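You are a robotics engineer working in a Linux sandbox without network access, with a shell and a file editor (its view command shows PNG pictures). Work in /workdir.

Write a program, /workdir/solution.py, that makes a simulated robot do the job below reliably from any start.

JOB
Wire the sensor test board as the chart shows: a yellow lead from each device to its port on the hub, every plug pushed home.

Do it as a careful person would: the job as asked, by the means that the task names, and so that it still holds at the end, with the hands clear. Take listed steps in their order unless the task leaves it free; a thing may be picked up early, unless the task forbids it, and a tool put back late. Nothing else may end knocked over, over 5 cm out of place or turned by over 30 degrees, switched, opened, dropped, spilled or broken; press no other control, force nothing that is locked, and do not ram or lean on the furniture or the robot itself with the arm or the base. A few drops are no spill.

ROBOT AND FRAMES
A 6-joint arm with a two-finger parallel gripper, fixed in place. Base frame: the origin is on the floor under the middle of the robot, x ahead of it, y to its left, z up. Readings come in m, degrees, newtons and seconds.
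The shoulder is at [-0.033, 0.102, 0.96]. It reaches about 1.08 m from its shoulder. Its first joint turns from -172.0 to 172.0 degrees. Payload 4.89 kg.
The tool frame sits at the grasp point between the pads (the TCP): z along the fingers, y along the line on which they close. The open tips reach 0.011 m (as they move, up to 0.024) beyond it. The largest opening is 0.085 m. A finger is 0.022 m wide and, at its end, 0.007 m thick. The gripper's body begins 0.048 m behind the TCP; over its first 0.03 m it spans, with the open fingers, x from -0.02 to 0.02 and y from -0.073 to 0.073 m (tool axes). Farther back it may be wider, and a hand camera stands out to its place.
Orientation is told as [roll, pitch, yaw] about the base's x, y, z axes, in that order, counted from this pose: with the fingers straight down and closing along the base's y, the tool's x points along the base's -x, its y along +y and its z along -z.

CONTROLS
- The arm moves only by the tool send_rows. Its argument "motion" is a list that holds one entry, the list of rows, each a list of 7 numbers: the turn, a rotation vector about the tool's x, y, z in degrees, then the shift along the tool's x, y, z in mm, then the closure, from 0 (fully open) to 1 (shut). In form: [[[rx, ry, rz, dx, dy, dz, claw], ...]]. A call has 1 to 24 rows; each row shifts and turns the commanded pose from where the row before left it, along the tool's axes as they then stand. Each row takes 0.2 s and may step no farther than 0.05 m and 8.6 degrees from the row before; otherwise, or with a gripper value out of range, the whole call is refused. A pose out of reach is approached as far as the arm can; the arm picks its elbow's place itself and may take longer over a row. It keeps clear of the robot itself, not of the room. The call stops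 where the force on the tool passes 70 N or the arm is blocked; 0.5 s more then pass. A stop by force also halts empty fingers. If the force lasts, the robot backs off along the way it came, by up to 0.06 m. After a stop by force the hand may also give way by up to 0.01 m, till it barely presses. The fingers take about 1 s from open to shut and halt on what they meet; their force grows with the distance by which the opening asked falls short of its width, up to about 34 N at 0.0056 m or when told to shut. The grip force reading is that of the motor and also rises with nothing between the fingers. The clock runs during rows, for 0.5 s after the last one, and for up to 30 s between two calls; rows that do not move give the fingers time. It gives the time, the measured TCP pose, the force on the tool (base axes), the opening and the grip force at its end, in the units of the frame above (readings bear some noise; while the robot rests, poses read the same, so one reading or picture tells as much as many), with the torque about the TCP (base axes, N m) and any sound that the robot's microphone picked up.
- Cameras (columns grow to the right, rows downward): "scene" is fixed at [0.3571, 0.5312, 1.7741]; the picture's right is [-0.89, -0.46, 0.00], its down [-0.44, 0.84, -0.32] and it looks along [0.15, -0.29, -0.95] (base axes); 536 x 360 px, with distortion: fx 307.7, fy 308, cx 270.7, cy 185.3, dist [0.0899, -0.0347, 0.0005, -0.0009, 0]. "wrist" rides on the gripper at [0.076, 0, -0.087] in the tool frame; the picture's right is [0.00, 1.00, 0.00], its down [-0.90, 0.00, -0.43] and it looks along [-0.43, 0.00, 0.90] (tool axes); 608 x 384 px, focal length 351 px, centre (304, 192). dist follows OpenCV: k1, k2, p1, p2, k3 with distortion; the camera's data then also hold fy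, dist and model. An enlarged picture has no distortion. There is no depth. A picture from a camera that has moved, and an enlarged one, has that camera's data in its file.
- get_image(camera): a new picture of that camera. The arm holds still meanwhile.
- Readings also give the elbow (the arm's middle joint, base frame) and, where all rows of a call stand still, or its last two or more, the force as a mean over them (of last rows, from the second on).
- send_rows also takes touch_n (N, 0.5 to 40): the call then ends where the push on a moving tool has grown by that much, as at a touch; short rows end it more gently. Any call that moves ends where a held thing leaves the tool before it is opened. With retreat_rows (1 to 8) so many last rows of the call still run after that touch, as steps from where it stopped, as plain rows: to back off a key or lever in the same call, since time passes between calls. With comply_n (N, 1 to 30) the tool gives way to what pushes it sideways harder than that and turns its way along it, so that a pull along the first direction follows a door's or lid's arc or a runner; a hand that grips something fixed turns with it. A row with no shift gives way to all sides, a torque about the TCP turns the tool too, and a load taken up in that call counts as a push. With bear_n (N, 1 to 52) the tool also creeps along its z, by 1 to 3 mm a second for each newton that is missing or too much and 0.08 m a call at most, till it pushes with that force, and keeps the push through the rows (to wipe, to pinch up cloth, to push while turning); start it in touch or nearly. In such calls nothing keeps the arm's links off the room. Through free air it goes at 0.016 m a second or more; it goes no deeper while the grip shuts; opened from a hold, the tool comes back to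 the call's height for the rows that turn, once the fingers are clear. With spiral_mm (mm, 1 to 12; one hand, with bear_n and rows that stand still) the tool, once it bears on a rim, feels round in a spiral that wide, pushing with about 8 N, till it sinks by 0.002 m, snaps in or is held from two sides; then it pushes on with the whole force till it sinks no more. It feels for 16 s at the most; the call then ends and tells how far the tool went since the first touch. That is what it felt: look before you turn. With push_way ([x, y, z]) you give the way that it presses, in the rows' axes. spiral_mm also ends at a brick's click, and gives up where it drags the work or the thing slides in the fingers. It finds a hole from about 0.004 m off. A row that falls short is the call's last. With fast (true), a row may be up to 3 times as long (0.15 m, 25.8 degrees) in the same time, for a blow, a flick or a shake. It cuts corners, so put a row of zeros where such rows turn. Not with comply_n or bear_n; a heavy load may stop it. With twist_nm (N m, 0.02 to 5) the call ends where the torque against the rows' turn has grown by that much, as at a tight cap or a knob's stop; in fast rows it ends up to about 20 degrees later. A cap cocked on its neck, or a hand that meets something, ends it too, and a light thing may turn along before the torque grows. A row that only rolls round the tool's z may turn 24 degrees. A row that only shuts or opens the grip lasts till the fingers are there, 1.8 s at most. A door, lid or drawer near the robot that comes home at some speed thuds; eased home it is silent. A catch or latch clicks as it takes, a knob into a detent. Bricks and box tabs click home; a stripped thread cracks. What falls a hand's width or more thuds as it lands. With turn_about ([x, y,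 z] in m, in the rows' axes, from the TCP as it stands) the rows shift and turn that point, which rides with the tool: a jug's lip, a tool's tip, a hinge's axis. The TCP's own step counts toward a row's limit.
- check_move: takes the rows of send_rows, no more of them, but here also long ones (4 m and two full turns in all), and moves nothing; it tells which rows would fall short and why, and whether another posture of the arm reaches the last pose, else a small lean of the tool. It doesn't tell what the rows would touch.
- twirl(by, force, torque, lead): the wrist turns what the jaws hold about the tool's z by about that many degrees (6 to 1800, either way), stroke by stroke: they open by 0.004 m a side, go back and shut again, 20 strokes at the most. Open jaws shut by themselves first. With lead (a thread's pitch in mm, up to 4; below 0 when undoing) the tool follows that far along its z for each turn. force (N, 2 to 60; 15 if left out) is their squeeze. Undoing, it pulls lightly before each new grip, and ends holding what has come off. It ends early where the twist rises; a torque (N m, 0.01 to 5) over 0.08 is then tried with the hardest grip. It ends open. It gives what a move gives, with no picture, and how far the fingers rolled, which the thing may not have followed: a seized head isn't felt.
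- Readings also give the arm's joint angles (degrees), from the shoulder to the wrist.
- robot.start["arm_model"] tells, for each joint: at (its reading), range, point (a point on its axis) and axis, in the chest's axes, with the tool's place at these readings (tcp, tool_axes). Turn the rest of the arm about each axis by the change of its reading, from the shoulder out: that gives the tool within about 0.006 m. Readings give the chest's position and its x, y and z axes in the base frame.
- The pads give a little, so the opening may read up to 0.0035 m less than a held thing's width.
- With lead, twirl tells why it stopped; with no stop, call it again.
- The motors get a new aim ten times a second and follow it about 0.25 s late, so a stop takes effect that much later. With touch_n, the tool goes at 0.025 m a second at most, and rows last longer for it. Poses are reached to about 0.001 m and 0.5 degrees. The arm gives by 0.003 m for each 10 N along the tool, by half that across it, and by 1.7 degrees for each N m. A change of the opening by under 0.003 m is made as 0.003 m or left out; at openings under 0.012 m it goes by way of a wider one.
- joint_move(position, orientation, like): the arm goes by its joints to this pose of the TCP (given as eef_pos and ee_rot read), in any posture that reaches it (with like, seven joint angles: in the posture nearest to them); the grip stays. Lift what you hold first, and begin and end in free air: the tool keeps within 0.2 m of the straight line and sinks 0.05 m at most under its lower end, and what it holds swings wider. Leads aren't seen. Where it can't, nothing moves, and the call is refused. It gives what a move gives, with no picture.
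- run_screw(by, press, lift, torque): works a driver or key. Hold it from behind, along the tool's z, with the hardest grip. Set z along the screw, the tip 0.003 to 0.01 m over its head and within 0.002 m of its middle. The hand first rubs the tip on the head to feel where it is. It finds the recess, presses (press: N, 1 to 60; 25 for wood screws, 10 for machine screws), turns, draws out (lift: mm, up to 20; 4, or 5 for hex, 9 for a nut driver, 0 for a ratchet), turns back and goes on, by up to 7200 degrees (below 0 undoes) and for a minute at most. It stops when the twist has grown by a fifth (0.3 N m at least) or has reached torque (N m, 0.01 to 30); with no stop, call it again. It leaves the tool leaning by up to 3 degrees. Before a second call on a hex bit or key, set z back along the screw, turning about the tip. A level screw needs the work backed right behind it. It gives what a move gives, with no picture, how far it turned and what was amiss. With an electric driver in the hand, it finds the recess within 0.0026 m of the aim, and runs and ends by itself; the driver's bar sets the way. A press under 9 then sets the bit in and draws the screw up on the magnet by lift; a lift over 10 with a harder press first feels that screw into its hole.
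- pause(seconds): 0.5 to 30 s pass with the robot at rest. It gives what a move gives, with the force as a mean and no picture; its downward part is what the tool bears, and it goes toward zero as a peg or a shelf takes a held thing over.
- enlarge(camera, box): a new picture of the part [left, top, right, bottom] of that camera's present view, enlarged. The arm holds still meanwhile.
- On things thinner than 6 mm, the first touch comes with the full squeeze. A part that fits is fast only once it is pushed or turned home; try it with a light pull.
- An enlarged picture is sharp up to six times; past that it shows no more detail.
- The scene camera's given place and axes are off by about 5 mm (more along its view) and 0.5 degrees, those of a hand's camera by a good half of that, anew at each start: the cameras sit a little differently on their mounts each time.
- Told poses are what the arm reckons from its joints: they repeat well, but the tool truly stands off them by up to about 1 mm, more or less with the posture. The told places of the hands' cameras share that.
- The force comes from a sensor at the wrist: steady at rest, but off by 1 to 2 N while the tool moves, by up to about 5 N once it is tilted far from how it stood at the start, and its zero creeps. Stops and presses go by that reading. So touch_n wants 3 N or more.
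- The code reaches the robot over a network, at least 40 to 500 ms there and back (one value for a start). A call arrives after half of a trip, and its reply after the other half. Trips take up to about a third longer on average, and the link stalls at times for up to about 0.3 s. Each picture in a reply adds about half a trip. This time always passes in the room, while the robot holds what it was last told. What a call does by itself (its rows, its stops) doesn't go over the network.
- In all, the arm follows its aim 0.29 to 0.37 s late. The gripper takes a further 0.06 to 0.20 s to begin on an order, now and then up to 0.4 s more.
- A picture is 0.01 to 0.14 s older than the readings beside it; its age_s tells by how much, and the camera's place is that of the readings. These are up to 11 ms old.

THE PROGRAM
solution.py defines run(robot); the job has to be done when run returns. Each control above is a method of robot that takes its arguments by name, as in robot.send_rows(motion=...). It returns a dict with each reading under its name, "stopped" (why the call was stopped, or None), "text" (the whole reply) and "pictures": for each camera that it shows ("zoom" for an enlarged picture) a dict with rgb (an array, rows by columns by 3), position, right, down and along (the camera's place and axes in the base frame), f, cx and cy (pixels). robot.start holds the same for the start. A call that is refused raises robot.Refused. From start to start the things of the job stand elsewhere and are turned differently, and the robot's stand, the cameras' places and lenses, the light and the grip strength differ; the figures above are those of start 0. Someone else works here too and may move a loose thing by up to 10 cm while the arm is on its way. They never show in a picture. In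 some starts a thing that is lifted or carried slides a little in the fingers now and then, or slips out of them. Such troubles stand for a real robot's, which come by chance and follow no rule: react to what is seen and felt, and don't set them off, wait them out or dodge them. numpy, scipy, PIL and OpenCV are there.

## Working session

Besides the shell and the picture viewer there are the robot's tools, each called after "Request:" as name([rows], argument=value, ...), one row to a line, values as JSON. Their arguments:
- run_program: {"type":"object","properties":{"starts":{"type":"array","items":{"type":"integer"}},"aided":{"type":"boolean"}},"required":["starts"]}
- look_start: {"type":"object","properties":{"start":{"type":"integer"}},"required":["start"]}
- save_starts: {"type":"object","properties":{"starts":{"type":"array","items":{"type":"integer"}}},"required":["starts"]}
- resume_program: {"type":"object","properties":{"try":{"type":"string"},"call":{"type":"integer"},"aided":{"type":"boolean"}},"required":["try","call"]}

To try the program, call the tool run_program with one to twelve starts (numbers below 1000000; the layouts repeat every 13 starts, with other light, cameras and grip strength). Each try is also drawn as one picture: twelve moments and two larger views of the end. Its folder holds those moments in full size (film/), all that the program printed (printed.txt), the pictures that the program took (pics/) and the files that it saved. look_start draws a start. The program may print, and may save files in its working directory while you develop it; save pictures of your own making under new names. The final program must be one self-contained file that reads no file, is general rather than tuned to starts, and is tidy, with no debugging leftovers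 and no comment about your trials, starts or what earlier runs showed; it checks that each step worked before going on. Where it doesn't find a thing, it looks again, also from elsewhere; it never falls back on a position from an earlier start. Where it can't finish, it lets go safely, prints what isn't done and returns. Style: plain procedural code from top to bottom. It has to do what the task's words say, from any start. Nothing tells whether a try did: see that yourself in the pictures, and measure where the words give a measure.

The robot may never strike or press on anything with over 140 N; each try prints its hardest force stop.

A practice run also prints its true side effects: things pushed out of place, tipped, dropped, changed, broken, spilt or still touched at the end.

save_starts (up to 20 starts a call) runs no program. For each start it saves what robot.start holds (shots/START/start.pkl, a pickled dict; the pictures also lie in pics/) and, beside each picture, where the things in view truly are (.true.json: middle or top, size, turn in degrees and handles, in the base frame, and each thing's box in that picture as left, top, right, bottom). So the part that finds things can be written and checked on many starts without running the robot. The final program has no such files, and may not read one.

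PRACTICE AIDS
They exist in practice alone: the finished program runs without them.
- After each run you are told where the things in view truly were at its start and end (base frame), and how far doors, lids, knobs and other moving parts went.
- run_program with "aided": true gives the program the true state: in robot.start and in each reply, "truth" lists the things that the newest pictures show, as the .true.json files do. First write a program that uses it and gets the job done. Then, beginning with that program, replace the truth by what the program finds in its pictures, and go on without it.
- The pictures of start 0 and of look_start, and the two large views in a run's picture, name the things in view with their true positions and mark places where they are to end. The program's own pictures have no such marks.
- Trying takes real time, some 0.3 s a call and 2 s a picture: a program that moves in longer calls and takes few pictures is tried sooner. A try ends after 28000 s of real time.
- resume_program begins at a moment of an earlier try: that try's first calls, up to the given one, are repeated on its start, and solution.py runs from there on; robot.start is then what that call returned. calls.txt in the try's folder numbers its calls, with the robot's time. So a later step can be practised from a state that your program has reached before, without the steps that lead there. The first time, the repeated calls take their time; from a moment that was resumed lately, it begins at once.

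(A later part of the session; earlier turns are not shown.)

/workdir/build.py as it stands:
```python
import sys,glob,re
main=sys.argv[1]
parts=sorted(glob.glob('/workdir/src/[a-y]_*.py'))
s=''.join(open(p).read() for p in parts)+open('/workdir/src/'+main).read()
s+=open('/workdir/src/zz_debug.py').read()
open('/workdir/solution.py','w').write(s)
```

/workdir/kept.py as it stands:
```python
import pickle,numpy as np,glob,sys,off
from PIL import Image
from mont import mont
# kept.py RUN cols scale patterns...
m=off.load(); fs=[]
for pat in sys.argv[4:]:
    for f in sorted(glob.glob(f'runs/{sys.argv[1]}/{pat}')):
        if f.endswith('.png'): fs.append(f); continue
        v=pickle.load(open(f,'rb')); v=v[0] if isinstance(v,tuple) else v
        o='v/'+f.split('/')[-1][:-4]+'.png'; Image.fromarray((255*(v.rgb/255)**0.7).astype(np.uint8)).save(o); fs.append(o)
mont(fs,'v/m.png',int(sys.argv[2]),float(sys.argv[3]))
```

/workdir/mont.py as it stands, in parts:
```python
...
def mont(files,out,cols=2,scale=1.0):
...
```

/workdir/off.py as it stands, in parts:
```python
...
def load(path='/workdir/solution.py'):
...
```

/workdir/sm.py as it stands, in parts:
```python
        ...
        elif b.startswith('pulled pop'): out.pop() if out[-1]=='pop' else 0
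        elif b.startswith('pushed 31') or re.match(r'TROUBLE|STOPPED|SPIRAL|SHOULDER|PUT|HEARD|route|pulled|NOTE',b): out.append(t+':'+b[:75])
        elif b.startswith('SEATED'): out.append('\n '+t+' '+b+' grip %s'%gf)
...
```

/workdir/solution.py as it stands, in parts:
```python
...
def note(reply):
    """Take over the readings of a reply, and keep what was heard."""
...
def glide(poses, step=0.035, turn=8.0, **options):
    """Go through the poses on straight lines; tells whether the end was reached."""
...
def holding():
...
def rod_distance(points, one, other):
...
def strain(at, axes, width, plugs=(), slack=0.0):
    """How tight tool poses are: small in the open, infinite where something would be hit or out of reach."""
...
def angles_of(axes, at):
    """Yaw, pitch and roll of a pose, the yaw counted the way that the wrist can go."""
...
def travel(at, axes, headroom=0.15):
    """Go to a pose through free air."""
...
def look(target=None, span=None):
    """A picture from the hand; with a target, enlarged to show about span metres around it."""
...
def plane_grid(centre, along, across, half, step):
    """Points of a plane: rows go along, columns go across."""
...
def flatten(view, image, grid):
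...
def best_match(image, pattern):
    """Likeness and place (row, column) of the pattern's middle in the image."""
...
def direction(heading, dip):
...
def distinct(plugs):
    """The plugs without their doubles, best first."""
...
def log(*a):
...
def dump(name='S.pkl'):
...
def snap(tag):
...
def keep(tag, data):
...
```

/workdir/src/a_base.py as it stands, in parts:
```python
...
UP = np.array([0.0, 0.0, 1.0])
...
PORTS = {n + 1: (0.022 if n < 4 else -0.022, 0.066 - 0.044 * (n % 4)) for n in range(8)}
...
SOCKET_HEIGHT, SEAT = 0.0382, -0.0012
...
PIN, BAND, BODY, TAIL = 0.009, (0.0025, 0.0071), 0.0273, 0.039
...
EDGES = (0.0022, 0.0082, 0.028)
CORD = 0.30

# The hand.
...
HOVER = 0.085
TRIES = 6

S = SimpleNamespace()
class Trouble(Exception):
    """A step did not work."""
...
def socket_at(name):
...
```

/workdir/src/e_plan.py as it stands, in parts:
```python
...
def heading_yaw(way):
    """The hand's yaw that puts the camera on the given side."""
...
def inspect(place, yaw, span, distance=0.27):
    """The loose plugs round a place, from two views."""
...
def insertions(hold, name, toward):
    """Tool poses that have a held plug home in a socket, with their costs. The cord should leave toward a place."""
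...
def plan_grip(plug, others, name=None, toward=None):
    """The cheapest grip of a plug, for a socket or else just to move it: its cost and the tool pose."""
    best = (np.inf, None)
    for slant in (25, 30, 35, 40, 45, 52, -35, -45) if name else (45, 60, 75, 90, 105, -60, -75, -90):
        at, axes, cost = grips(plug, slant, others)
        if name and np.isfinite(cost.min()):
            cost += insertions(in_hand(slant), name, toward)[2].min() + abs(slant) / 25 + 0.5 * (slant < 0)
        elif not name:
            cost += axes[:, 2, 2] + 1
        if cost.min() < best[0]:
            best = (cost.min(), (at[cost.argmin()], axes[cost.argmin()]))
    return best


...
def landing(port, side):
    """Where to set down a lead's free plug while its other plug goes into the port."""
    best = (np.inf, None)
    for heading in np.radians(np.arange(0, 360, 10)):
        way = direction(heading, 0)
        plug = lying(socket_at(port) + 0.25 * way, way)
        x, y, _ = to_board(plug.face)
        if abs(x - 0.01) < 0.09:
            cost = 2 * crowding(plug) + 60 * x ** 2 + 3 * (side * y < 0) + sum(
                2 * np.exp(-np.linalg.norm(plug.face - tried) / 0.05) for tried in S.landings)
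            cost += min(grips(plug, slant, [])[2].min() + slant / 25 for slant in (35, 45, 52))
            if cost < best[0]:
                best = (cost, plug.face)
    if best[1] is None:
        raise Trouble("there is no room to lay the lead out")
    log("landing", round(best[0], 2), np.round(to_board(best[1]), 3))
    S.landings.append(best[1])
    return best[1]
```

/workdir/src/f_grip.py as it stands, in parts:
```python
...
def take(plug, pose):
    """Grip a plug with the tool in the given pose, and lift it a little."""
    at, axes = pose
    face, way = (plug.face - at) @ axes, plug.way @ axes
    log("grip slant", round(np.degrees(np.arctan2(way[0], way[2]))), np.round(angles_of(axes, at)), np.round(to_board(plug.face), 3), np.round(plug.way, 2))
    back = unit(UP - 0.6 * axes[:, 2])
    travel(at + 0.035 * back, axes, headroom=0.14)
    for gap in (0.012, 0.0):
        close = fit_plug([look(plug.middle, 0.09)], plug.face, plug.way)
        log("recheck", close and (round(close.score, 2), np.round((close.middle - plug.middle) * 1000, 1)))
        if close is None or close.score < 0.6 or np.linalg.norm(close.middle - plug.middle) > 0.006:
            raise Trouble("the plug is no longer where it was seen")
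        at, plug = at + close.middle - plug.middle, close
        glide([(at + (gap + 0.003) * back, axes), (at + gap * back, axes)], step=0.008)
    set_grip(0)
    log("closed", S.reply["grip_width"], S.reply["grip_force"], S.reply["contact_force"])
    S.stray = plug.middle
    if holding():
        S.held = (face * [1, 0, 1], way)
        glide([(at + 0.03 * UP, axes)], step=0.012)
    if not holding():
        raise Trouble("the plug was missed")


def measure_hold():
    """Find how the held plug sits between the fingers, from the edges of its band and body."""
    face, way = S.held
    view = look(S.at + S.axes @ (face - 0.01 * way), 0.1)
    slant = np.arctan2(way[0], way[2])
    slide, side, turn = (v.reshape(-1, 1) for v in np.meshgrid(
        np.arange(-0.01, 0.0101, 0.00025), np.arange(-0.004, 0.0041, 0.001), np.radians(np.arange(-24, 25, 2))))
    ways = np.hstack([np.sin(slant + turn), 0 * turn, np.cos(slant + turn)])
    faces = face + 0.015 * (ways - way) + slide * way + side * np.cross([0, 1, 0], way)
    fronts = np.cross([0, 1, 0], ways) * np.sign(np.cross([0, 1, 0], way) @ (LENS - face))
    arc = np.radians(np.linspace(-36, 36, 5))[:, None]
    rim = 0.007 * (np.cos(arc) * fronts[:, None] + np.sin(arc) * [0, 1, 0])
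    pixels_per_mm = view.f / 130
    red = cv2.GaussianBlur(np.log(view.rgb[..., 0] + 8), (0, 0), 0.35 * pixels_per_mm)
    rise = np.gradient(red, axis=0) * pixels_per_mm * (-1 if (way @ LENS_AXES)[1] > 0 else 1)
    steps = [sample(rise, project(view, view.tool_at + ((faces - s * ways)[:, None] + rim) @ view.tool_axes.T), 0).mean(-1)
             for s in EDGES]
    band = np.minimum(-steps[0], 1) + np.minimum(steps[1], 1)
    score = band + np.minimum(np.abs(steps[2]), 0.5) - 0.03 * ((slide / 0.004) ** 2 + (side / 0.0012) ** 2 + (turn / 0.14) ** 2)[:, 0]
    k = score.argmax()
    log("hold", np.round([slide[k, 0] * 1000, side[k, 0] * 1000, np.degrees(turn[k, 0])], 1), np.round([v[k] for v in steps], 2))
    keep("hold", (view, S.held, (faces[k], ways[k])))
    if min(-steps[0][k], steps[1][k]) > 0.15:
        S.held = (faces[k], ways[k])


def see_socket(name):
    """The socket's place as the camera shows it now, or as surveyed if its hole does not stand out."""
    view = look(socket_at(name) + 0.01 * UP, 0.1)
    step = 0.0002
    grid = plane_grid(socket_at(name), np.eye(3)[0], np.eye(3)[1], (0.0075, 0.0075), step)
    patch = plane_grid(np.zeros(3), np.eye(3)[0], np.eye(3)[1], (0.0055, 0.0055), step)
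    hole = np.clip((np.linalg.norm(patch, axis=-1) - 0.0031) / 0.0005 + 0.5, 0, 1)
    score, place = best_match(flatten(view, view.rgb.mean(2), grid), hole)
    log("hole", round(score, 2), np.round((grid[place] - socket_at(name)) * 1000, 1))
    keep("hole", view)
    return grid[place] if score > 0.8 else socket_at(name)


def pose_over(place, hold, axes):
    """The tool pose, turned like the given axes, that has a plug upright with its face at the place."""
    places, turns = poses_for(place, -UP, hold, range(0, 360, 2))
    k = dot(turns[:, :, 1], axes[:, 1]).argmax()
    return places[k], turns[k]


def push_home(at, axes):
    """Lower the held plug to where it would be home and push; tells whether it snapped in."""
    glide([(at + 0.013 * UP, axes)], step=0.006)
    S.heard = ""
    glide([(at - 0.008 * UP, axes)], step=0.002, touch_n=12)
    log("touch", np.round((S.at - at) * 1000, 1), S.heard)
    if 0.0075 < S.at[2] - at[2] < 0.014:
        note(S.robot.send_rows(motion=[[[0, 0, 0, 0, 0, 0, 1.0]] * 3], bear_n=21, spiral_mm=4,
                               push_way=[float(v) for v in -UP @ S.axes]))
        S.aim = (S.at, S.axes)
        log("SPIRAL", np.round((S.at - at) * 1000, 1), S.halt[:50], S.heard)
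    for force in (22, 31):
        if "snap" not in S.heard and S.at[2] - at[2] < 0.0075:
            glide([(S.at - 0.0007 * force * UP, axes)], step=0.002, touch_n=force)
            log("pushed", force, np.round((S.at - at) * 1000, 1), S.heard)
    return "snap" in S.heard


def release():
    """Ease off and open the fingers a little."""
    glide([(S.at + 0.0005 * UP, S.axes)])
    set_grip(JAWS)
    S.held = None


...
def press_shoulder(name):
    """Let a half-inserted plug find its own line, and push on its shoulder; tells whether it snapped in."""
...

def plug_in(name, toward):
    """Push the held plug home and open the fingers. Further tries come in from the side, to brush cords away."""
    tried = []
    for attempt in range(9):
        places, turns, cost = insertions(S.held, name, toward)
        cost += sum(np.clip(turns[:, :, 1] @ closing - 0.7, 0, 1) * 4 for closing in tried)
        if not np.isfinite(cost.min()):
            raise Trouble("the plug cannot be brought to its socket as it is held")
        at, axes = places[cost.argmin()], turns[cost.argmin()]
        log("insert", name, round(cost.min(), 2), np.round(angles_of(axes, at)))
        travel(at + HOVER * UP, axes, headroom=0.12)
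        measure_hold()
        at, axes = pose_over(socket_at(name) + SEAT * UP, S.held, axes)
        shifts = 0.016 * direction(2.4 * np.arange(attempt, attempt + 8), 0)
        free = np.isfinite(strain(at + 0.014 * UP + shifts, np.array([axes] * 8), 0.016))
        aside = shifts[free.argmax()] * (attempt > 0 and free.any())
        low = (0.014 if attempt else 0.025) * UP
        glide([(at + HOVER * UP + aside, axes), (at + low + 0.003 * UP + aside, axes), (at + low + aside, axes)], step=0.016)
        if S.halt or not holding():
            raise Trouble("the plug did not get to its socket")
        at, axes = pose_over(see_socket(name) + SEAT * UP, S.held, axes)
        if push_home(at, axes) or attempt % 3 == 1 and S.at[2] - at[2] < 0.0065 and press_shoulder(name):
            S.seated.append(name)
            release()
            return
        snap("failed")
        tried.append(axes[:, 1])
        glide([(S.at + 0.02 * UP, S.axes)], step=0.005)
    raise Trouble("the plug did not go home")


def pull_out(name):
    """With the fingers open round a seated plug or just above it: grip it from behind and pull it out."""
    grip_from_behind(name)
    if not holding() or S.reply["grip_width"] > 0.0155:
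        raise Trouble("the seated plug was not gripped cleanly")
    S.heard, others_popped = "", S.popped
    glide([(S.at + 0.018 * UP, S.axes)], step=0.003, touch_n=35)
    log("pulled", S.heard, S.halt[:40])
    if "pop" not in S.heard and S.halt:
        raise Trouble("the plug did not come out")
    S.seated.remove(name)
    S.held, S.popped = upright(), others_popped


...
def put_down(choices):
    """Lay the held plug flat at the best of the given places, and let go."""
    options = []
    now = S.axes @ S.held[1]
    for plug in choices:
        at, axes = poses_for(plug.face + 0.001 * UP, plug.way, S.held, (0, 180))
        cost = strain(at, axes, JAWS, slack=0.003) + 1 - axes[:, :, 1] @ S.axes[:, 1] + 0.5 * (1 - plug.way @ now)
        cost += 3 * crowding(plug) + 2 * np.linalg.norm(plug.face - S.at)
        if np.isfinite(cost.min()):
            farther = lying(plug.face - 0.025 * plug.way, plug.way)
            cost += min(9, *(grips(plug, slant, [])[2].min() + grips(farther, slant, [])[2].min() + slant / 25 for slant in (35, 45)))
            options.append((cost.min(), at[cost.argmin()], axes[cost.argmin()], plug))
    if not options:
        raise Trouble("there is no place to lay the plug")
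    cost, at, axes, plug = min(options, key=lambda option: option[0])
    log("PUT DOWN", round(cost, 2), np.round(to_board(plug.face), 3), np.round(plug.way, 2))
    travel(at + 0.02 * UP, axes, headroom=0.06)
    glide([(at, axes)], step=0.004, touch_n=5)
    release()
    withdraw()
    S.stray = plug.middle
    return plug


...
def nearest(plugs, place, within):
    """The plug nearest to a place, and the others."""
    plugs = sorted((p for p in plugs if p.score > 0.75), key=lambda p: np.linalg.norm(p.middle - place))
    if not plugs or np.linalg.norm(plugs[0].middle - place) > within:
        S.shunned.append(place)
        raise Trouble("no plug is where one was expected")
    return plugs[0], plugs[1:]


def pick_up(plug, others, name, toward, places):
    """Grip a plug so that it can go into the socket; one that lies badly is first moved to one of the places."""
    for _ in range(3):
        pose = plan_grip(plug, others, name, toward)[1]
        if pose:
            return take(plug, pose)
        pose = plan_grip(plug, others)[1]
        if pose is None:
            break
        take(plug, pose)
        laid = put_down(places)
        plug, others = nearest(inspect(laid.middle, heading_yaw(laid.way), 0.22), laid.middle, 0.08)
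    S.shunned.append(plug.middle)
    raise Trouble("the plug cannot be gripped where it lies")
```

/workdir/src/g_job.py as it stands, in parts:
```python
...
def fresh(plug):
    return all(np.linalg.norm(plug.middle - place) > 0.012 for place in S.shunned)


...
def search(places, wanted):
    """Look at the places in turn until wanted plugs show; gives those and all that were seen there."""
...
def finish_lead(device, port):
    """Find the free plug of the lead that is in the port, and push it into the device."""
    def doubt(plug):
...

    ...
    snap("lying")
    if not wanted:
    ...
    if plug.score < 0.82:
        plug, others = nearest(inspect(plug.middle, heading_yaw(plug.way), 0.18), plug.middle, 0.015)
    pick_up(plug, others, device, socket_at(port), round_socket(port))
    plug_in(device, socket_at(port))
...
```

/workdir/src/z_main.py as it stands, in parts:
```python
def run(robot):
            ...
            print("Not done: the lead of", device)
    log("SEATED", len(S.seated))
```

View /workdir/v/m.png

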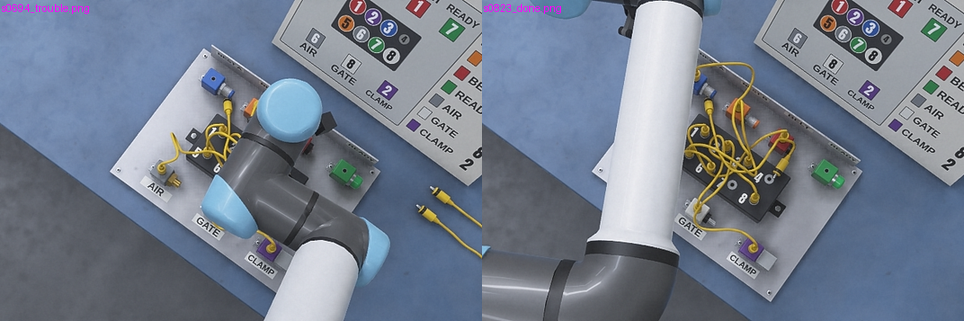

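```bash
cd /workdir && cp -r src src_v2 && python3 - <<'E'
import re
p='src/f_grip.py'; s=open(p).read()
s=s.replace('''        if close is None or close.score < 0.6 or np.linalg.norm(close.middle - plug.middle) > 0.006:
            raise Trouble("the plug is no longer where it was seen")
        at, plug = at + close.middle - plug.middle, close
''','''        if close is None or close.score < 0.45 or np.linalg.norm(close.middle - plug.middle) > 0.006:
            S.shunned.append(plug.middle)
            raise Trouble("the plug is no longer where it was seen")
        if close.score > 0.6:
            at, plug = at + close.middle - plug.middle, close
''')
a=s.index('def see_socket'); b=s.index('def pose_over')
s=s[:a]+'''def see_socket(name):
    """The socket's place as the camera shows it now, or as surveyed if its hole does not stand out."""
    view = look(socket_at(name) + 0.01 * UP, 0.1)
    step = 0.0002
    grid = plane_grid(socket_at(name), np.eye(3)[0], np.eye(3)[1], (0.0075, 0.0075), step)
    patch = plane_grid(np.zeros(3), np.eye(3)[0], np.eye(3)[1], (0.0055, 0.0055), step)
    hole = np.clip((np.linalg.norm(patch, axis=-1) - 0.0031) / 0.0005 + 0.5, 0, 1)
    score, place = best_match(flatten(view, view.rgb.mean(2), grid), hole)
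    log("hole", round(score, 2), np.round((grid[place] - socket_at(name)) * 1000, 1))
    keep("hole", view)
    return grid[place] if score > 0.8 and np.linalg.norm(grid[place] - socket_at(name)) < 0.0013 else socket_at(name)


'''+s[b:]
a=s.index('def push_home'); b=s.index('def release')
s=s[:a]+'''def sweep(at, axes, attempt):
    """Circle the pin just over its socket, to shed the cords under the plug and push away those near the hole."""
    low = at + (PIN + 0.0028) * UP
    angles = 2.4 * attempt + (-1) ** attempt * np.radians(np.arange(0, 451, 30))
    for radius in (0.012, 0.009, 0.006):
        circle = low + radius * direction(angles, 0)
        if np.isfinite(strain(circle, np.array([axes] * len(circle)), 0.016)).all():
            glide([(place, axes) for place in (low + 0.003 * UP, low, *circle, low, low)], step=0.007)
            log("swept", radius, np.round(S.reply["contact_force"], 1))
            return


def push_home(at, axes):
    """Lower the held plug to where it would be home and push; tells whether it snapped in."""
    glide([(at + 0.012 * UP, axes)], step=0.006)
    S.heard = ""
    glide([(at - 0.008 * UP, axes)], step=0.002, touch_n=12)
    log("touch", np.round((S.at - at) * 1000, 1), S.heard)
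    if 0.0075 < S.at[2] - at[2] < 0.014:
        note(S.robot.send_rows(motion=[[[0, 0, 0, 0, 0, 0, 1.0]] * 3], bear_n=16, spiral_mm=4,
                               push_way=[float(v) for v in -UP @ S.axes]))
        S.aim = (S.at, S.axes)
        log("SPIRAL", np.round((S.at - at) * 1000, 1), S.halt[:50], S.heard)
    if "snap" not in S.heard and S.at[2] - at[2] < 0.0075:
        glide([(S.at - 0.015 * UP, axes)], step=0.002, touch_n=22)
        log("pushed", np.round((S.at - at) * 1000, 1), S.heard or "NOSNAP")
    return "snap" in S.heard


def pin_caught():
    """Whether the held plug's pin is in a hole: it then resists a small move to either side."""
    at, axes = S.at + 0.0005 * UP, S.axes
    pushes = []
    for side in (1, -1):
        glide([(at + side * 0.0025 * axes[:, 1], axes)] * 3)
        pushes.append(S.reply["contact_force"] @ axes[:, 1])
    glide([(at, axes)])
    log("NOTE caught", np.round(pushes, 1))
    return pushes[1] - pushes[0] > 10


'''+s[b:]
a=s.index('def plug_in'); b=s.index('def pull_out')
s=s[:a]+'''def plug_in(name, toward):
    """Push the held plug home and open the fingers; each further try has the hand turned another way."""
    tried = []
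    for attempt in range(9):
        places, turns, cost = insertions(S.held, name, toward)
        cost += sum(np.clip(turns[:, :, 1] @ closing - 0.7, 0, 1) * 4 for closing in tried)
        if not np.isfinite(cost.min()):
            raise Trouble("the plug cannot be brought to its socket as it is held")
        at, axes = places[cost.argmin()], turns[cost.argmin()]
        log("insert", name, round(cost.min(), 2), np.round(angles_of(axes, at)))
        travel(at + HOVER * UP, axes, headroom=0.12)
        measure_hold()
        at, axes = pose_over(socket_at(name) + SEAT * UP, S.held, axes)
        glide([(at + 0.028 * UP, axes), (at + 0.025 * UP, axes)], step=0.016)
        if S.halt or not holding():
            raise Trouble("the plug did not get to its socket")
        at, axes = pose_over(see_socket(name) + SEAT * UP, S.held, axes)
        if attempt or name in PORTS and S.seated:
            sweep(at, axes, attempt)
            keep("swept", look(socket_at(name) + 0.01 * UP, 0.1))
        if push_home(at, axes) or attempt % 2 and pin_caught() and press_shoulder(name):
            S.seated.append(name)
            release()
            return
        snap("failed")
        tried.append(axes[:, 1])
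        glide([(S.at + 0.02 * UP, S.axes)], step=0.005)
    raise Trouble("the plug did not go home")


'''+s[b:]
s=s.replace('''    if min(-steps[0][k], steps[1][k]) > 0.15:
''','''    if min(-steps[0][k], steps[1][k]) > (0.2 if abs(turn[k, 0]) < 0.2 else 0.5):
''')
s=s.replace("        S.shunned.append(place)\n","        S.shunned += [place] * 2\n")
s=s.replace('''    S.shunned.append(plug.middle)
    raise Trouble("the plug cannot be gripped''','''    S.shunned += [plug.middle] * 2
    raise Trouble("the plug cannot be gripped''')
open(p,'w').write(s)
p='src/e_plan.py'; s=open(p).read()
s=s.replace("(25, 30, 35, 40, 45, 52, -35, -45)","(25, 30, 35, 40, 45, -35, -45)").replace("for slant in (35, 45, 52))","for slant in (35, 45))")
open(p,'w').write(s)
p='src/g_job.py'; s=open(p).read()
s=s.replace('''    return all(np.linalg.norm(plug.middle - place) > 0.012 for place in S.shunned)''','''    """Whether the plug has given trouble less than twice where it lies."""
    return sum(np.linalg.norm(plug.middle - place) < 0.012 for place in S.shunned) < 2''')
s=s.replace('''        plug, others = nearest(inspect(plug.middle, heading_yaw(plug.way), 0.18), plug.middle, 0.015)
''','''        closer = distinct(inspect(plug.middle, heading_yaw(plug.way), 0.18) + [plug])
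        plug, others = nearest(closer, plug.middle, 0.015)
''')
s+='''def turn_of(device, pairs):
    """Sort key: outer ports come first, and of these and of the rest those that another lead will lie over."""
    port = pairs[device]
    over = [rod_distance(socket_at(port), socket_at(other), socket_at(pairs[other])) for other in pairs if other != device]
    return -abs(PORTS[port][1]), min(over)


'''
open(p,'w').write(s)
p='src/z_main.py'; s=open(p).read()
s=re.sub(r"order = sorted\(pairs.*","order = sorted(pairs, key=lambda device: turn_of(device, pairs))",s)
s=s.replace('''    log("SEATED", len(S.seated))''','''    log("SEATED", len(S.seated))
    keep("truth", S.robot.get_image(camera="scene").get("truth"))
    dump("Send.pkl")''')
open(p,'w').write(s)
p='src/a_base.py'; s=open(p).read()
s=s.replace("TRIES = 6","TRIES = 10").replace("CORD = 0.30\n","")
open(p,'w').write(s)
p='sm.py'; s=open(p).read()
s=s.replace("b.startswith('pushed 31')","'NOSNAP' in b")
open(p,'w').write(s)
E
python3 build.py z_main.py && python3 -c "
import solution as m, numpy as np
m.S.origin=np.zeros(3); m.S.yaw=0
pairs={'NEST A':3,'NEST B':5,'BELT':1,'READY':7,'AIR':6,'GATE':8,'CLAMP':2}
print(sorted((m.turn_of(d,pairs),d) for d in pairs))"; ls shots/*/pics | head -8; python3 -c "
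import json,glob
f=sorted(glob.glob('shots/*/pics/*scene*.true.json'))[0]; d=json.load(open(f)); print(str(d)[:1500])"
```

```text
[((-0.066, np.float64(0.008108695542208156)), 'BELT'), ((-0.066, np.float64(0.023383613484765618)), 'GATE'), ((-0.066, np.float64(0.02690369004733368)), 'NEST B'), ((-0.022000000000000006, np.float64(0.01748750987825939)), 'CLAMP'), ((-0.022000000000000006, np.float64(0.03355040195640281)), 'AIR'), ((-0.021999999999999992, np.float64(0.005083394235818613)), 'READY'), ((-0.021999999999999992, np.float64(0.028467007720584213)), 'NEST A')]
shots/0/pics:
000_scene.json
000_scene.png
000_scene.true.json
000_wrist.json
000_wrist.png
000_wrist.true.json

{'time_s': 0.0, 'things': [{'name': 'yellow lead', 'centre': [0.498, 0.583, 0.743], 'corners': [[0.514, 0.642, 0.742], [0.483, 0.646, 0.742], [0.48, 0.504, 0.747], [0.52, 0.505, 0.747]], 'top_z': 0.747, 'box': [208, 262, 241, 310]}, {'name': 'yellow plug', 'centre': [0.48, 0.483, 0.747], 'size': [0.014, 0.014, 0.048], 'yaw': 8.0, 'tilt': 90, 'foot_top_z': [0.74, 0.754], 'box': [240, 253, 248, 267]}, {'name': 'yellow plug', 'centre': [0.52, 0.483, 0.747], 'size': [0.014, 0.014, 0.048], 'yaw': 172.0, 'tilt': 90, 'foot_top_z': [0.74, 0.754], 'box': [229, 248, 237, 262]}, {'name': 'yellow lead', 'centre': [0.587, 0.556, 0.743], 'corners': [[0.58, 0.621, 0.742], [0.559, 0.48, 0.747], [0.598, 0.476, 0.747], [0.61, 0.613, 0.742]], 'top_z': 0.747, 'box': [187, 242, 224, 286]}, {'name': 'yellow plug', 'centre': [0.556, 0.459, 0.747], 'size': [0.014, 0.014, 0.048], 'yaw': 0.0, 'tilt': 90, 'foot_top_z': [0.74, 0.754], 'box': [222, 236, 232, 249]}, {'name': 'yellow plug', 'centre': [0.596, 0.454, 0.747], 'size': [0.014, 0.014, 0.048], 'yaw': 165.0, 'tilt': 90, 'foot_top_z': [0.74, 0.754], 'box': [213, 230, 222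, 242]}, {'name': 'yellow lead', 'centre': [0.689, 0.566, 0.743], 'corners': [[0.692, 0.632, 0.742], [0.649, 0.496, 0.747], [0.688, 0.486, 0.747], [0.721, 0.619, 0.742]], 'top_z': 0.747, 'box': [157, 232, 197, 273]}, {'name': 'yellow plug', 'centre': [0.644, 0.475, 0.747], 'size': [0.014, 0.014, 0.048], 'yaw': -9.0, 'tilt': 90, 'foot_top_z': [0.74, 0.754], 'box': [197, 230, 207, 241
```

```bash
cd /workdir && sed -i 's/return -abs(PORTS\[port\]\[1\]), min(over)/return abs(PORTS[port][1]) < 0.04, min(over)/' src/g_job.py && python3 build.py z_main.py && cat > ck.py <<'E'
import sys,glob,pickle,numpy as np,off
m=off.load()
want={'NEST A':3,'NEST B':5,'BELT':1,'READY':7,'AIR':6,'GATE':8,'CLAMP':2}
for d in sorted(glob.glob(f'/workdir/runs/{sys.argv[1]}_start*')):
    f=glob.glob(d+'/k*_truth.pkl')
    if not f: print(d,'no truth'); continue
    t=pickle.load(open(f[0],'rb')); vars(m.S).update(pickle.load(open(d+'/Send.pkl','rb')))
    if t is None: print(d,'unaided'); continue
    t=t['things'] if isinstance(t,dict) else t
    out=[]
    for x in t:
        if x['name']=='yellow lead': out.append([])
        elif x['name']=='yellow plug':
            c=np.array(x['centre']); n=min(m.SOCKETS,key=lambda n:np.linalg.norm((m.socket_at(n)-c)[:2]))
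            out[-1].append((n,round(np.linalg.norm((m.socket_at(n)-c)[:2])*1000),round(c[2]*1000)))
    ok=sum(len(o)==2 and (want.get(o[0][0])==o[1][0] or want.get(o[1][0])==o[0][0]) and max(o[0][1],o[1][1])<3 for o in out)
    print(d.split('/')[-1],'pairs ok',ok,'heights',sorted({z for o in out for _,_,z in o}), out if ok<7 else '')
E
```

```text
(no output)
```

Request:
run_program(starts=[6,7,8,9], aided=true)

```text
start 6: the program ran to its end; ended at 1986 s after 1094 calls; force stops 0; side effects: none; picture: runs/023_start6/film.png
truly, at the start (base frame, m): yellow lead middle [0.512, 0.56, 0.743]; yellow plug middle [0.464, 0.47, 0.747], turned -9.0 degrees; yellow plug middle [0.502, 0.459, 0.747], turned 151.0 degrees; yellow lead middle [0.59, 0.62, 0.744]; yellow plug middle [0.553, 0.517, 0.747], turned 162.0 degrees; yellow plug middle [0.59, 0.527, 0.747], turned -179.0 degrees; yellow lead middle [0.643, 0.613, 0.744]; yellow plug middle [0.646, 0.513, 0.747], turned 14.0 degrees; yellow plug middle [0.683, 0.518, 0.747], turned 15.0 degrees; yellow lead middle [0.773, 0.571, 0.743]; yellow plug middle [0.729, 0.48, 0.747], turned -8.0 degrees; yellow plug middle [0.767, 0.47, 0.747], turned 157.0 degrees; yellow lead middle [0.527, -0.163, 0.743]; yellow plug middle [0.516, -0.061, 0.747], turned 3.0 degrees; yellow plug middle [0.556, -0.065, 0.747], turned 161.0 degrees; yellow lead middle [0.637, -0.132, 0.743]
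truly, at the end (base frame, m): yellow lead middle [0.591, 0.308, 0.81]; yellow plug middle [0.645, 0.255, 0.792], turned -45.0 degrees; yellow plug middle [0.533, 0.276, 0.792], turned -69.0 degrees; yellow lead middle [0.589, 0.597, 0.745]; yellow plug middle [0.544, 0.511, 0.748], turned -142.0 degrees; yellow plug middle [0.56, 0.502, 0.747], turned 172.0 degrees; yellow lead middle [0.645, 0.247, 0.834]; yellow plug middle [0.578, 0.276, 0.793], turned -82.0 degrees; yellow plug middle [0.645, 0.165, 0.792], turned -48.0 degrees; yellow lead middle [0.568, 0.282, 0.823]; yellow plug middle [0.577, 0.188, 0.792], turned -49.0 degrees; yellow plug middle [0.645, 0.345, 0.792], turned 100.0 degrees; yellow lead middle [0.486, 0.128, 0.808]; yellow plug middle [0.465, 0.211, 0.792], turned -1.0 degrees; yellow plug middle [0.533, 0.144, 0.792], turned -76.0 degrees; yellow lead middle [0.556, 0.097, 0.822]
Stopped: too many tries at the lead of AIR
Not done: the lead of AIR

start 7: the program ran to its end; ended at 2090 s after 1114 calls; force stops 0; side effects: none; picture: runs/023_start7/film.png
truly, at the start (base frame, m): yellow lead middle [0.453, 0.705, 0.743]; yellow plug middle [0.421, 0.609, 0.747], turned -1.0 degrees; yellow plug middle [0.46, 0.604, 0.747], turned 163.0 degrees; yellow lead middle [0.581, 0.694, 0.745]; yellow plug middle [0.52, 0.611, 0.747], turned 154.0 degrees; yellow plug middle [0.557, 0.596, 0.747], turned 162.0 degrees; yellow lead middle [0.608, 0.643, 0.743]; yellow plug middle [0.6, 0.542, 0.747], turned 16.0 degrees; yellow plug middle [0.639, 0.546, 0.747], turned 176.0 degrees; yellow lead middle [0.741, 0.687, 0.743]; yellow plug middle [0.687, 0.601, 0.747], turned -14.0 degrees; yellow plug middle [0.725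, 0.587, 0.747], turned 150.0 degrees; yellow lead middle [0.437, -0.04, 0.743]; yellow plug middle [0.466, 0.058, 0.747], turned 161.0 degrees; yellow lead middle [0.592, -0.082, 0.743]; yellow plug middle [0.555, 0.013, 0.747], turned 19.0 degrees
truly, at the end (base frame, m): yellow lead middle [0.6, 0.351, 0.827]; yellow plug middle [0.527, 0.376, 0.792], turned -122.0 degrees; yellow plug middle [0.595, 0.265, 0.793], turned 39.0 degrees; yellow lead middle [0.567, 0.393, 0.829]; yellow plug middle [0.528, 0.289, 0.793], turned -138.0 degrees; yellow plug middle [0.595, 0.445, 0.792], turned 168.0 degrees; yellow lead middle [0.484, 0.494, 0.774]; yellow plug middle [0.567, 0.58, 0.747], turned 44.0 degrees; yellow plug middle [0.483, 0.376, 0.792], turned -46.0 degrees; yellow lead middle [0.422, 0.363, 0.799]; yellow plug middle [0.483, 0.332, 0.792], turned -42.0 degrees; yellow plug middle [0.415, 0.42, 0.792], turned -167.0 degrees; yellow lead middle [0.555, 0.237, 0.815]; yellow plug middle [0.595, 0.174, 0.792], turned -180.0 degrees; yellow plug middle [0.483, 0.288, 0.792], turned -82.0 degrees; yellow lead middle [0.489, 0.294, 0.822]
Stopped: too many tries at the lead of NEST B
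Not done: the lead of NEST B

start 8: the program ran to its end; ended at 959 s after 480 calls; force stops 0; side effects: none; picture: runs/023_start8/film.png
truly, at the start (base frame, m): yellow lead middle [0.403, 0.503, 0.743]; yellow plug middle [0.366, 0.408, 0.747], turned -3.0 degrees; yellow plug middle [0.405, 0.401, 0.747], turned 161.0 degrees; yellow lead middle [0.559, 0.496, 0.743]; yellow plug middle [0.499, 0.413, 0.747], turned -18.0 degrees; yellow plug middle [0.536, 0.397, 0.747], turned 147.0 degrees; yellow lead middle [0.642, 0.517, 0.743]; yellow plug middle [0.594, 0.427, 0.747], turned -10.0 degrees; yellow plug middle [0.632, 0.415, 0.747], turned 154.0 degrees; yellow lead middle [0.725, 0.503, 0.743]; yellow plug middle [0.682, 0.411, 0.747], turned -7.0 degrees; yellow plug middle [0.721, 0.401, 0.747], turned 157.0 degrees; yellow lead middle [0.414, -0.193, 0.743]; yellow plug middle [0.388, -0.094, 0.747], turned 12.0 degrees; yellow plug middle [0.428, -0.091, 0.747], turned 170.0 degrees; yellow lead middle [0.496, -0.239, 0.743]
truly, at the end (base frame, m): yellow lead middle [0.55, 0.256, 0.82]; yellow plug middle [0.595, 0.205, 0.792], turned -62.0 degrees; yellow plug middle [0.483, 0.226, 0.792], turned -112.0 degrees; yellow lead middle [0.576, 0.201, 0.823]; yellow plug middle [0.527, 0.226, 0.792], turned -68.0 degrees; yellow plug middle [0.595, 0.116, 0.793], turned -30.0 degrees; yellow lead middle [0.521, 0.228, 0.812]; yellow plug middle [0.527, 0.138, 0.792], turned -47.0 degrees; yellow plug middle [0.595, 0.295, 0.792], turned 119.0 degrees; yellow lead middle [0.451, 0.249, 0.812]; yellow plug middle [0.483, 0.182, 0.792], turned -123.0 degrees; yellow plug middle [0.415, 0.27, 0.792], turned -160.0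 degrees; yellow lead middle [0.562, 0.09, 0.818]; yellow plug middle [0.595, 0.025, 0.792], turned 169.0 degrees; yellow plug middle [0.483, 0.138, 0.792], turned -82.0 degrees; yellow lead middle [0.44, 0.076, 0.812]

start 9: the program ran to its end; ended at 968 s after 517 calls; force stops 0; side effects: none; picture: runs/023_start9/film.png
truly, at the start (base frame, m): yellow lead middle [0.456, 0.632, 0.743]; yellow plug middle [0.475, 0.532, 0.747], turned 29.0 degrees; yellow plug middle [0.512, 0.547, 0.747], turned -167.0 degrees; yellow lead middle [0.619, 0.64, 0.744]; yellow plug middle [0.565, 0.553, 0.747], turned 23.0 degrees; yellow plug middle [0.603, 0.54, 0.747], turned -113.0 degrees; yellow lead middle [0.656, 0.612, 0.744]; yellow plug middle [0.646, 0.51, 0.747], turned -175.0 degrees; yellow plug middle [0.686, 0.515, 0.747], turned -175.0 degrees; yellow lead middle [0.734, 0.661, 0.743]; yellow plug middle [0.738, 0.559, 0.747], turned 20.0 degrees; yellow plug middle [0.777, 0.568, 0.747], turned -175.0 degrees; yellow lead middle [0.481, -0.106, 0.743]; yellow plug middle [0.434, -0.016, 0.747], turned 25.0 degrees; yellow plug middle [0.472, -0.004, 0.747], turned 72.0 degrees; yellow lead middle [0.538, -0.083, 0.743]
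truly, at the end (base frame, m): yellow lead middle [0.643, 0.276, 0.838]; yellow plug middle [0.645, 0.215, 0.792], turned -112.0 degrees; yellow plug middle [0.577, 0.326, 0.792], turned -81.0 degrees; yellow lead middle [0.616, 0.343, 0.821]; yellow plug middle [0.645, 0.395, 0.792], turned 4.0 degrees; yellow plug middle [0.577, 0.238, 0.792], turned 18.0 degrees; yellow lead middle [0.621, 0.32, 0.822]; yellow plug middle [0.534, 0.326, 0.792], turned -112.0 degrees; yellow plug middle [0.644, 0.305, 0.792], turned 173.0 degrees; yellow lead middle [0.501, 0.348, 0.811]; yellow plug middle [0.534, 0.283, 0.793], turned -119.0 degrees; yellow plug middle [0.465, 0.37, 0.792], turned -153.0 degrees; yellow lead middle [0.614, 0.189, 0.817]; yellow plug middle [0.533, 0.238, 0.792], turned -79.0 degrees; yellow lead middle [0.487, 0.176, 0.815]; yellow plug middle [0.465, 0.26, 0.792], turned 1.0 degrees
```

```bash
cd /workdir; python3 ck.py 023; python3 sm.py 023 | cut -c1-520
```

```text
023_start6 pairs ok 4 heights [747, 748, 792, 793] [[('NEST B', 1, 792), (5, 1, 792)], [('NEST A', 196, 748), ('NEST A', 180, 747)], [(1, 1, 793), ('BELT', 1, 792)], [(3, 1, 792), ('NEST A', 1, 792)], [('GATE', 2, 792), (8, 1, 792)], []]
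023_start7 pairs ok 4 heights [747, 792, 793] [[(1, 1, 792), ('BELT', 1, 793)], [(3, 2, 793), ('NEST A', 1, 792)], [('NEST A', 137, 747), (5, 1, 792)], [(6, 1, 792), ('AIR', 1, 792)], [('READY', 2, 792), (7, 1, 792)], []]
023_start8 pairs ok 5 heights [792, 793] [[('NEST B', 1, 792), (5, 0, 792)], [(1, 0, 792), ('BELT', 1, 793)], [(3, 1, 792), ('NEST A', 1, 792)], [(6, 0, 792), ('AIR', 0, 792)], [('READY', 1, 792), (7, 0, 792)], []]
023_start9 pairs ok 3 heights [792, 793] [[('BELT', 2, 792), (1, 2, 792)], [('NEST A', 2, 792), (3, 2, 792)], [(5, 3, 792), ('NEST B', 1, 792)], [(6, 2, 793), ('AIR', 2, 792)], [(7, 2, 792)], [('GATE', 2, 792)]]
023_start6 board [0.556 0.209 0.778] 0 {'BE 
 35 BELT: g35(9,29 h-78 d0) >1 g40(6,32 h63 d0) >BELT 
 131 GATE: g35(0,-26 h84 d0) >8 g35(-3,-33 h-109 d0) >GATE 
 230 NEST B: g35(-6,24 h-106 d0) >5 303:TROUBLE the lead's free plug was not found 
 309 NEST B: >5 351:hold [ 3.5  1.  -4. ] [-0.59  0.72  0.01] g35(-5,29 h118 d0) >NEST B 
 408 READY: g30(5,-23 h98 d0) >READY >7 g35(4,-27 h-54 d0) >READY 
 527 CLAMP: g35(15,-23 h105 d0) >CLAMP >2 600:SPIRAL [-0.6 -1.2  3. ] stopped in row 3: it sank and bears again, or is h g25(-4,-24 h-107 d28) >CLAMP 636:hold [3.8 0.  4. ] [-0.93  0.72  0.63] 
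 648 NEST A: g90(17,26 h-104 d0) 670:PUT DOWN 2.39 [ 0.08   0.22  -0.031] [ 0. -1.  0.] g35(8,22 h-94 d0) >NEST A >3 g35(9,20 h42 d17) >NEST A 
 785 AIR: 902:TROUBLE no loose lead was found 
 907 AIR: 1021:TROUBLE no loose lead was found 
 1026 AIR: 1141:TROUBLE no loose lead was found 
 1146 AIR: 1260:TROUBLE no loose lead was found 
 1265 AIR: 1380:TROUBLE no loose lead was found 
 1385 AIR: 1498:TROUBLE no loose lead was found 
 1503 AIR: 1619:TROUBLE no loose lead was found 
 1624 AIR: 1740:TROUBLE no loose lead was found 
 1745 AIR: 1859:TROUBLE no loose lead was found 
 1864 AIR: 1977:TROUBLE no loose lead was found 
 1986 SEATED 12 grip 32.6
023_start7 board [0.504 0.311 0.778] 0 {'BE 
 35 BELT: g45(-9,28 h-97 d0) >1 84:pushed [ 1.9 -0.4 -3. ] NOSNAP >1 90:hold [-6.5 -1.   0. ] [-0.89  0.71  0.36] 103:pushed [1.6 0.1 3.4] NOSNAP 107:NOTE caught [-7.2  3.9] 117:SHOULDER snap 0.0542 g40(0,30 h94 d0) >BELT 157:pushed [ 1.8 -1.1 -0.8] NOSNAP >BELT 163:hold [-6.2 -1.   0. ] [-0.84  0.56  0.55] 
 181 GATE: g35(5,-28 h99 d0) >8 g40(10,-31 h-54 d0) >GATE 
 281 NEST B: g40(10,22 h-83 d0) >5 g45(-5,34 h89 d0) >NEST B 383:SPIRAL [2.2 0.4 1.5] 386:pushed [ 3.2  1.8 -3.2] NOSNAP >NEST B 398:hold [-7.5 -1.  -6. ] [-0.96  0.77  0.6 ] 411:pushed [1.4 0.  3.2] NOSNAP 415:NOTE caught [-7.3  7.2] 424:SHOULDER snap 0.056 
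 429 READY: g30(-4,-24 h84 d0) >READY >7 504:SPIRAL [ 1.2 -0.7 -0.2] stopped in row 3: it sank and bears again, or is h  g35(0,-25 h-98 d6) >READY 
 549 CLAMP: g35(12,-22 h89 d0) >CLAMP >2 g30(2,-22 h-62 d15) >CLAMP 
 667 NEST A: g90(1,30 h-116 d0) 688:PUT DOWN 2.43 [-0.02   0.17  -0.027] [-0. -1.  0.] g30(-1,17 h-72 d-2) >NEST A >3 761:pushed [ 0.9 -0.4  5.1] NOSNAP >3 g90(2,22 h61 d0) 804:PUT DOWN 6.24 [-0.004 -0.271 -0.031] [-0.1  -0.99  0.  ] pop g25(0,-22 h-93 d28) >NEST A 842:hold [ 0.  0. -2.] [-0.2   0.79  0.38] 850:pushed [1.4 0.2 3.9] NOSNAP >NEST A 
 889 GATE: >8 g40(1,-26 h-87 d0) >GATE 
 994 AIR: g90(18,28 h-110 d0) 1017:PUT DOWN 2.49 [-0.02   0.17  -0.027] [-0. -1.  0.] 1025:STOPPED stopped in row 6: the force on the tool changed by as much as was a g30(-3,17 h-113 d0) >AIR 1068:pushed [ 1.9 -0.1  0.4] NOSNAP >AIR 1073:hold [-5.  0.  0.] [-0.99  0.9   0.48] >6 1098:hold [-6.7 -1.   0. ] [-0.51  0.48  0.03] 1115:SPIRAL [-0.7 -2.9  8.7] stopped in row 3: it sank and bears again, or is h >6 1143:SPIRAL [ 2.5 -2.8  3.8] stopped in row 3: it sank and bears again, or is h  g45(-1,22 h64 d6) >AIR 
 1206 NEST B: 1235:STOPPED stopped in row 16: the force on the tool changed by as much as was  1241:STOPPED stopped in row 16: the force on the tool changed by as much as was  1246:STOPPED stopped in row 10: the force on the tool changed by as much as was  1252:STOPPED stopped in row 15: the force on the tool changed by as much as was  1258:STOPPED stopped in row 13: the force on the tool changed by as much as was  1263:STOPPED stopped in row 11: the force on the tool changed by as much as was  1269:STOPPED stopped
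 1288 NEST B: g30(1,21 h-35 d0) 1324:HEARD thud, thud 1324:STOPPED stopped in row 3: the held thing left the tool; the commanded pose  1324:TROUBLE the plug slipped out of the fingers 
 1330 NEST B: 1365:TROUBLE the plug cannot be gripped where it lies 
 1370 NEST B: 1454:TROUBLE no plug is where one was expected 
 1461 NEST B: 1588:TROUBLE no loose lead was found 
 1593 NEST B: 1626:TROUBLE the plug cannot be gripped where it lies 
 1631 NEST B: 1717:TROUBLE no plug is where one was expected 
 1724 NEST B: 1850:TROUBLE no loose lead was found 
 1855 NEST B: 1888:TROUBLE the plug cannot be gripped where it lies 
 1894 NEST B: g25(9,4 h-63 d90) pop >NEST B >5 2064:TROUBLE the lead's free plug was not found 
 2090 SEATED 13 grip 28.2
023_start8 board [0.505 0.16  0.779] 0 {'BE 
 40 BELT: g35(-1,24 h-114 d0) >1 g35(-3,32 h86 d0) >BELT 
 148 GATE: g35(3,-29 h80 d0) >8 g35(-1,-32 h-106 d0) >GATE 
 260 NEST B: g35(-10,23 h-99 d0) >5 g35(-10,29 h135 d0) >NEST B 
 370 READY: g35(-8,-24 h93 d0) >READY >7 g40(-8,-24 h-128 d0) >READY 
 508 CLAMP: g35(16,-23 h80 d0) >CLAMP >2 g75(11,-21 h-41 d8) 620:PUT DOWN 5.97 [-0.004  0.271 -0.031] [-0.1   0.99  0.  ] g45(0,24 h125 d2) >CLAMP 
 680 NEST A: g35(9,25 h-106 d0) >NEST A >3 g45(7,19 h41 d2) >NEST A 
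 811 AIR: g45(18,24 h-103 d0) >AIR >6 g40(-3,27 h88 d0) >AIR 
 958 SEATED 14 grip 39.1
023_start9 board [0.554 0.261 0.779] 0 {'BE 
 38 BELT: g35(-4,27 h-67 d0) >1 g35(-7,30 h126 d0) >BELT 
 141 GATE: g35(0,-23 h90 d0) >8 g35(-5,-33 h-111 d0) >GATE 
 247 NEST B: g45(9,24 h-84 d0) >5 g25(-5,32 h119 d18) >NEST B 
 351 READY: 351:route unfit [0 1 1 1 1 1 1 1 1 1 1 1 1 1 1 1 1 1 1 1 1 1 1 1 1 1 1 1 1 1 1  g35(-9,-25 h106 d0) >READY >7 g30(-1,-27 h-99 d6) >READY 
 481 CLAMP: g35(7,-28 h89 d0) >CLAMP >2 g25(-3,-25 h-83 d26) >CLAMP 
 604 NEST A: g35(-3,29 h160 d0) >NEST A >3 682:pushed [ 0.9 -1.5  6. ] NOSNAP >3 g105(2,22 h60 d0) 730:PUT DOWN 6.24 [-0.004 -0.271 -0.031] [-0.1  -0.99  0.  ] g35(0,-25 h-124 d26) >NEST A 778:pushed [ 0.8 -0.5  3.3] NOSNAP >NEST A 
 803 AIR: g90(19,28 h-76 d0) 828:PUT DOWN 2.24 [ 0.08   0.26  -0.031] [ 0.42 -0.91  0.  ] g45(8,26 h-88 d0) >AIR >6 g45(-1,25 h83 d0) >AIR 
 967 SEATED 14 grip 34.9
```

```bash
cd /workdir && awk -F'[][]' '$2>=785 && $2<=905' runs/023_start6/log.txt | cut -c1-200; grep -n -E '^ *[0-9]+.* (79[0-9]|80[0-9]|81[0-9])\.[0-9]' runs/023_start6/calls.txt | grep -i enl | head; ls runs/023_start6/pics | wc -l; ls runs/023_start6/pics | sed -n '200,206p'
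```

```text
[785] ===== AIR
[792] drift [-0.2  2.6 -1.3]
[792] side 1.0 []
[800] drift [-1.2  0.8  2.6]
[800] side -1.0 []
[807] found []
[812] found []
[822] found []
[827] found []
[836] found [(-9, 8, -3, -114, 66, 0.62)]
[848] found []
[861] found [(-3, -6, 1, 165, 64, 0.64)]
[870] found [(3, -3, 1, -27, 62, 0.61)]
[882] found []
[887] found []
[897] found []
[902] found []
[902] TROUBLE no loose lead was found
452:452 792.5 s enlarge
453:453 792.7 s enlarge
456:456 800.0 s enlarge
457:457 800.1 s enlarge
459:459 804.6 s enlarge
461:461 807.0 s enlarge
463:463 810.3 s enlarge
465:465 812.6 s enlarge
860
1140_zoom.png
1142_zoom.json
1142_zoom.png
1144_zoom.json
1144_zoom.png
1147_zoom.json
1147_zoom.png
```

```bash
cd /workdir && python3 kept.py 023_start6 2 0.8 'pics/45[23]_zoom.png' 'pics/459_zoom.png' 'pics/461_zoom.png'
```

```text
(no output)
```

View /workdir/v/m.png

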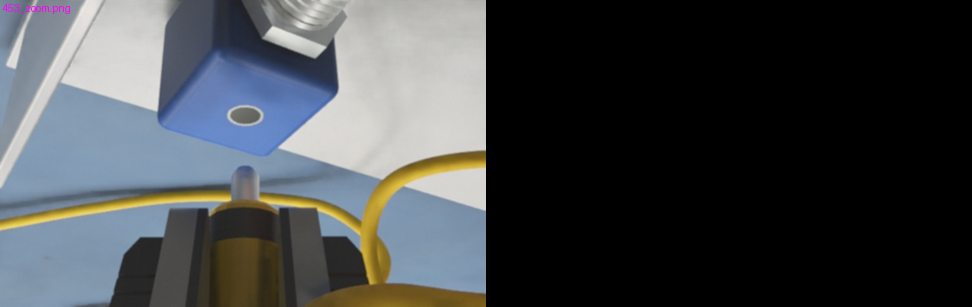

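```bash
cd /workdir && cat > pt.py <<'E'
import sys,glob,json,re
from mont import mont
# pt.py RUN cols scale t0-t1 ...   montage of the program's pictures by time
d=f'runs/{sys.argv[1]}'
calls=[l.split() for l in open(d+'/calls.txt') if re.search('enlarge|get_image',l)]
pics=sorted((f for f in glob.glob(d+'/pics/*.png') if 'zoom' in f),key=lambda f:int(f.split('/')[-1].split('_')[0]))
ts=[float(c[1]) for c in calls if 'enlarge' in c[3]]
assert len(ts)==len(pics),(len(ts),len(pics))
fs=[]
for r in sys.argv[4:]:
    a,b=map(float,r.split('-')); fs+=[f for f,t in zip(pics,ts) if a<=t<=b]
print(fs); mont(fs,'v/m.png',int(sys.argv[2]),float(sys.argv[3]))
E
python3 pt.py 023_start6 2 0.8 792-793 804-808
```

```text
['runs/023_start6/pics/502_zoom.png', 'runs/023_start6/pics/503_zoom.png', 'runs/023_start6/pics/509_zoom.png', 'runs/023_start6/pics/511_zoom.png']
```

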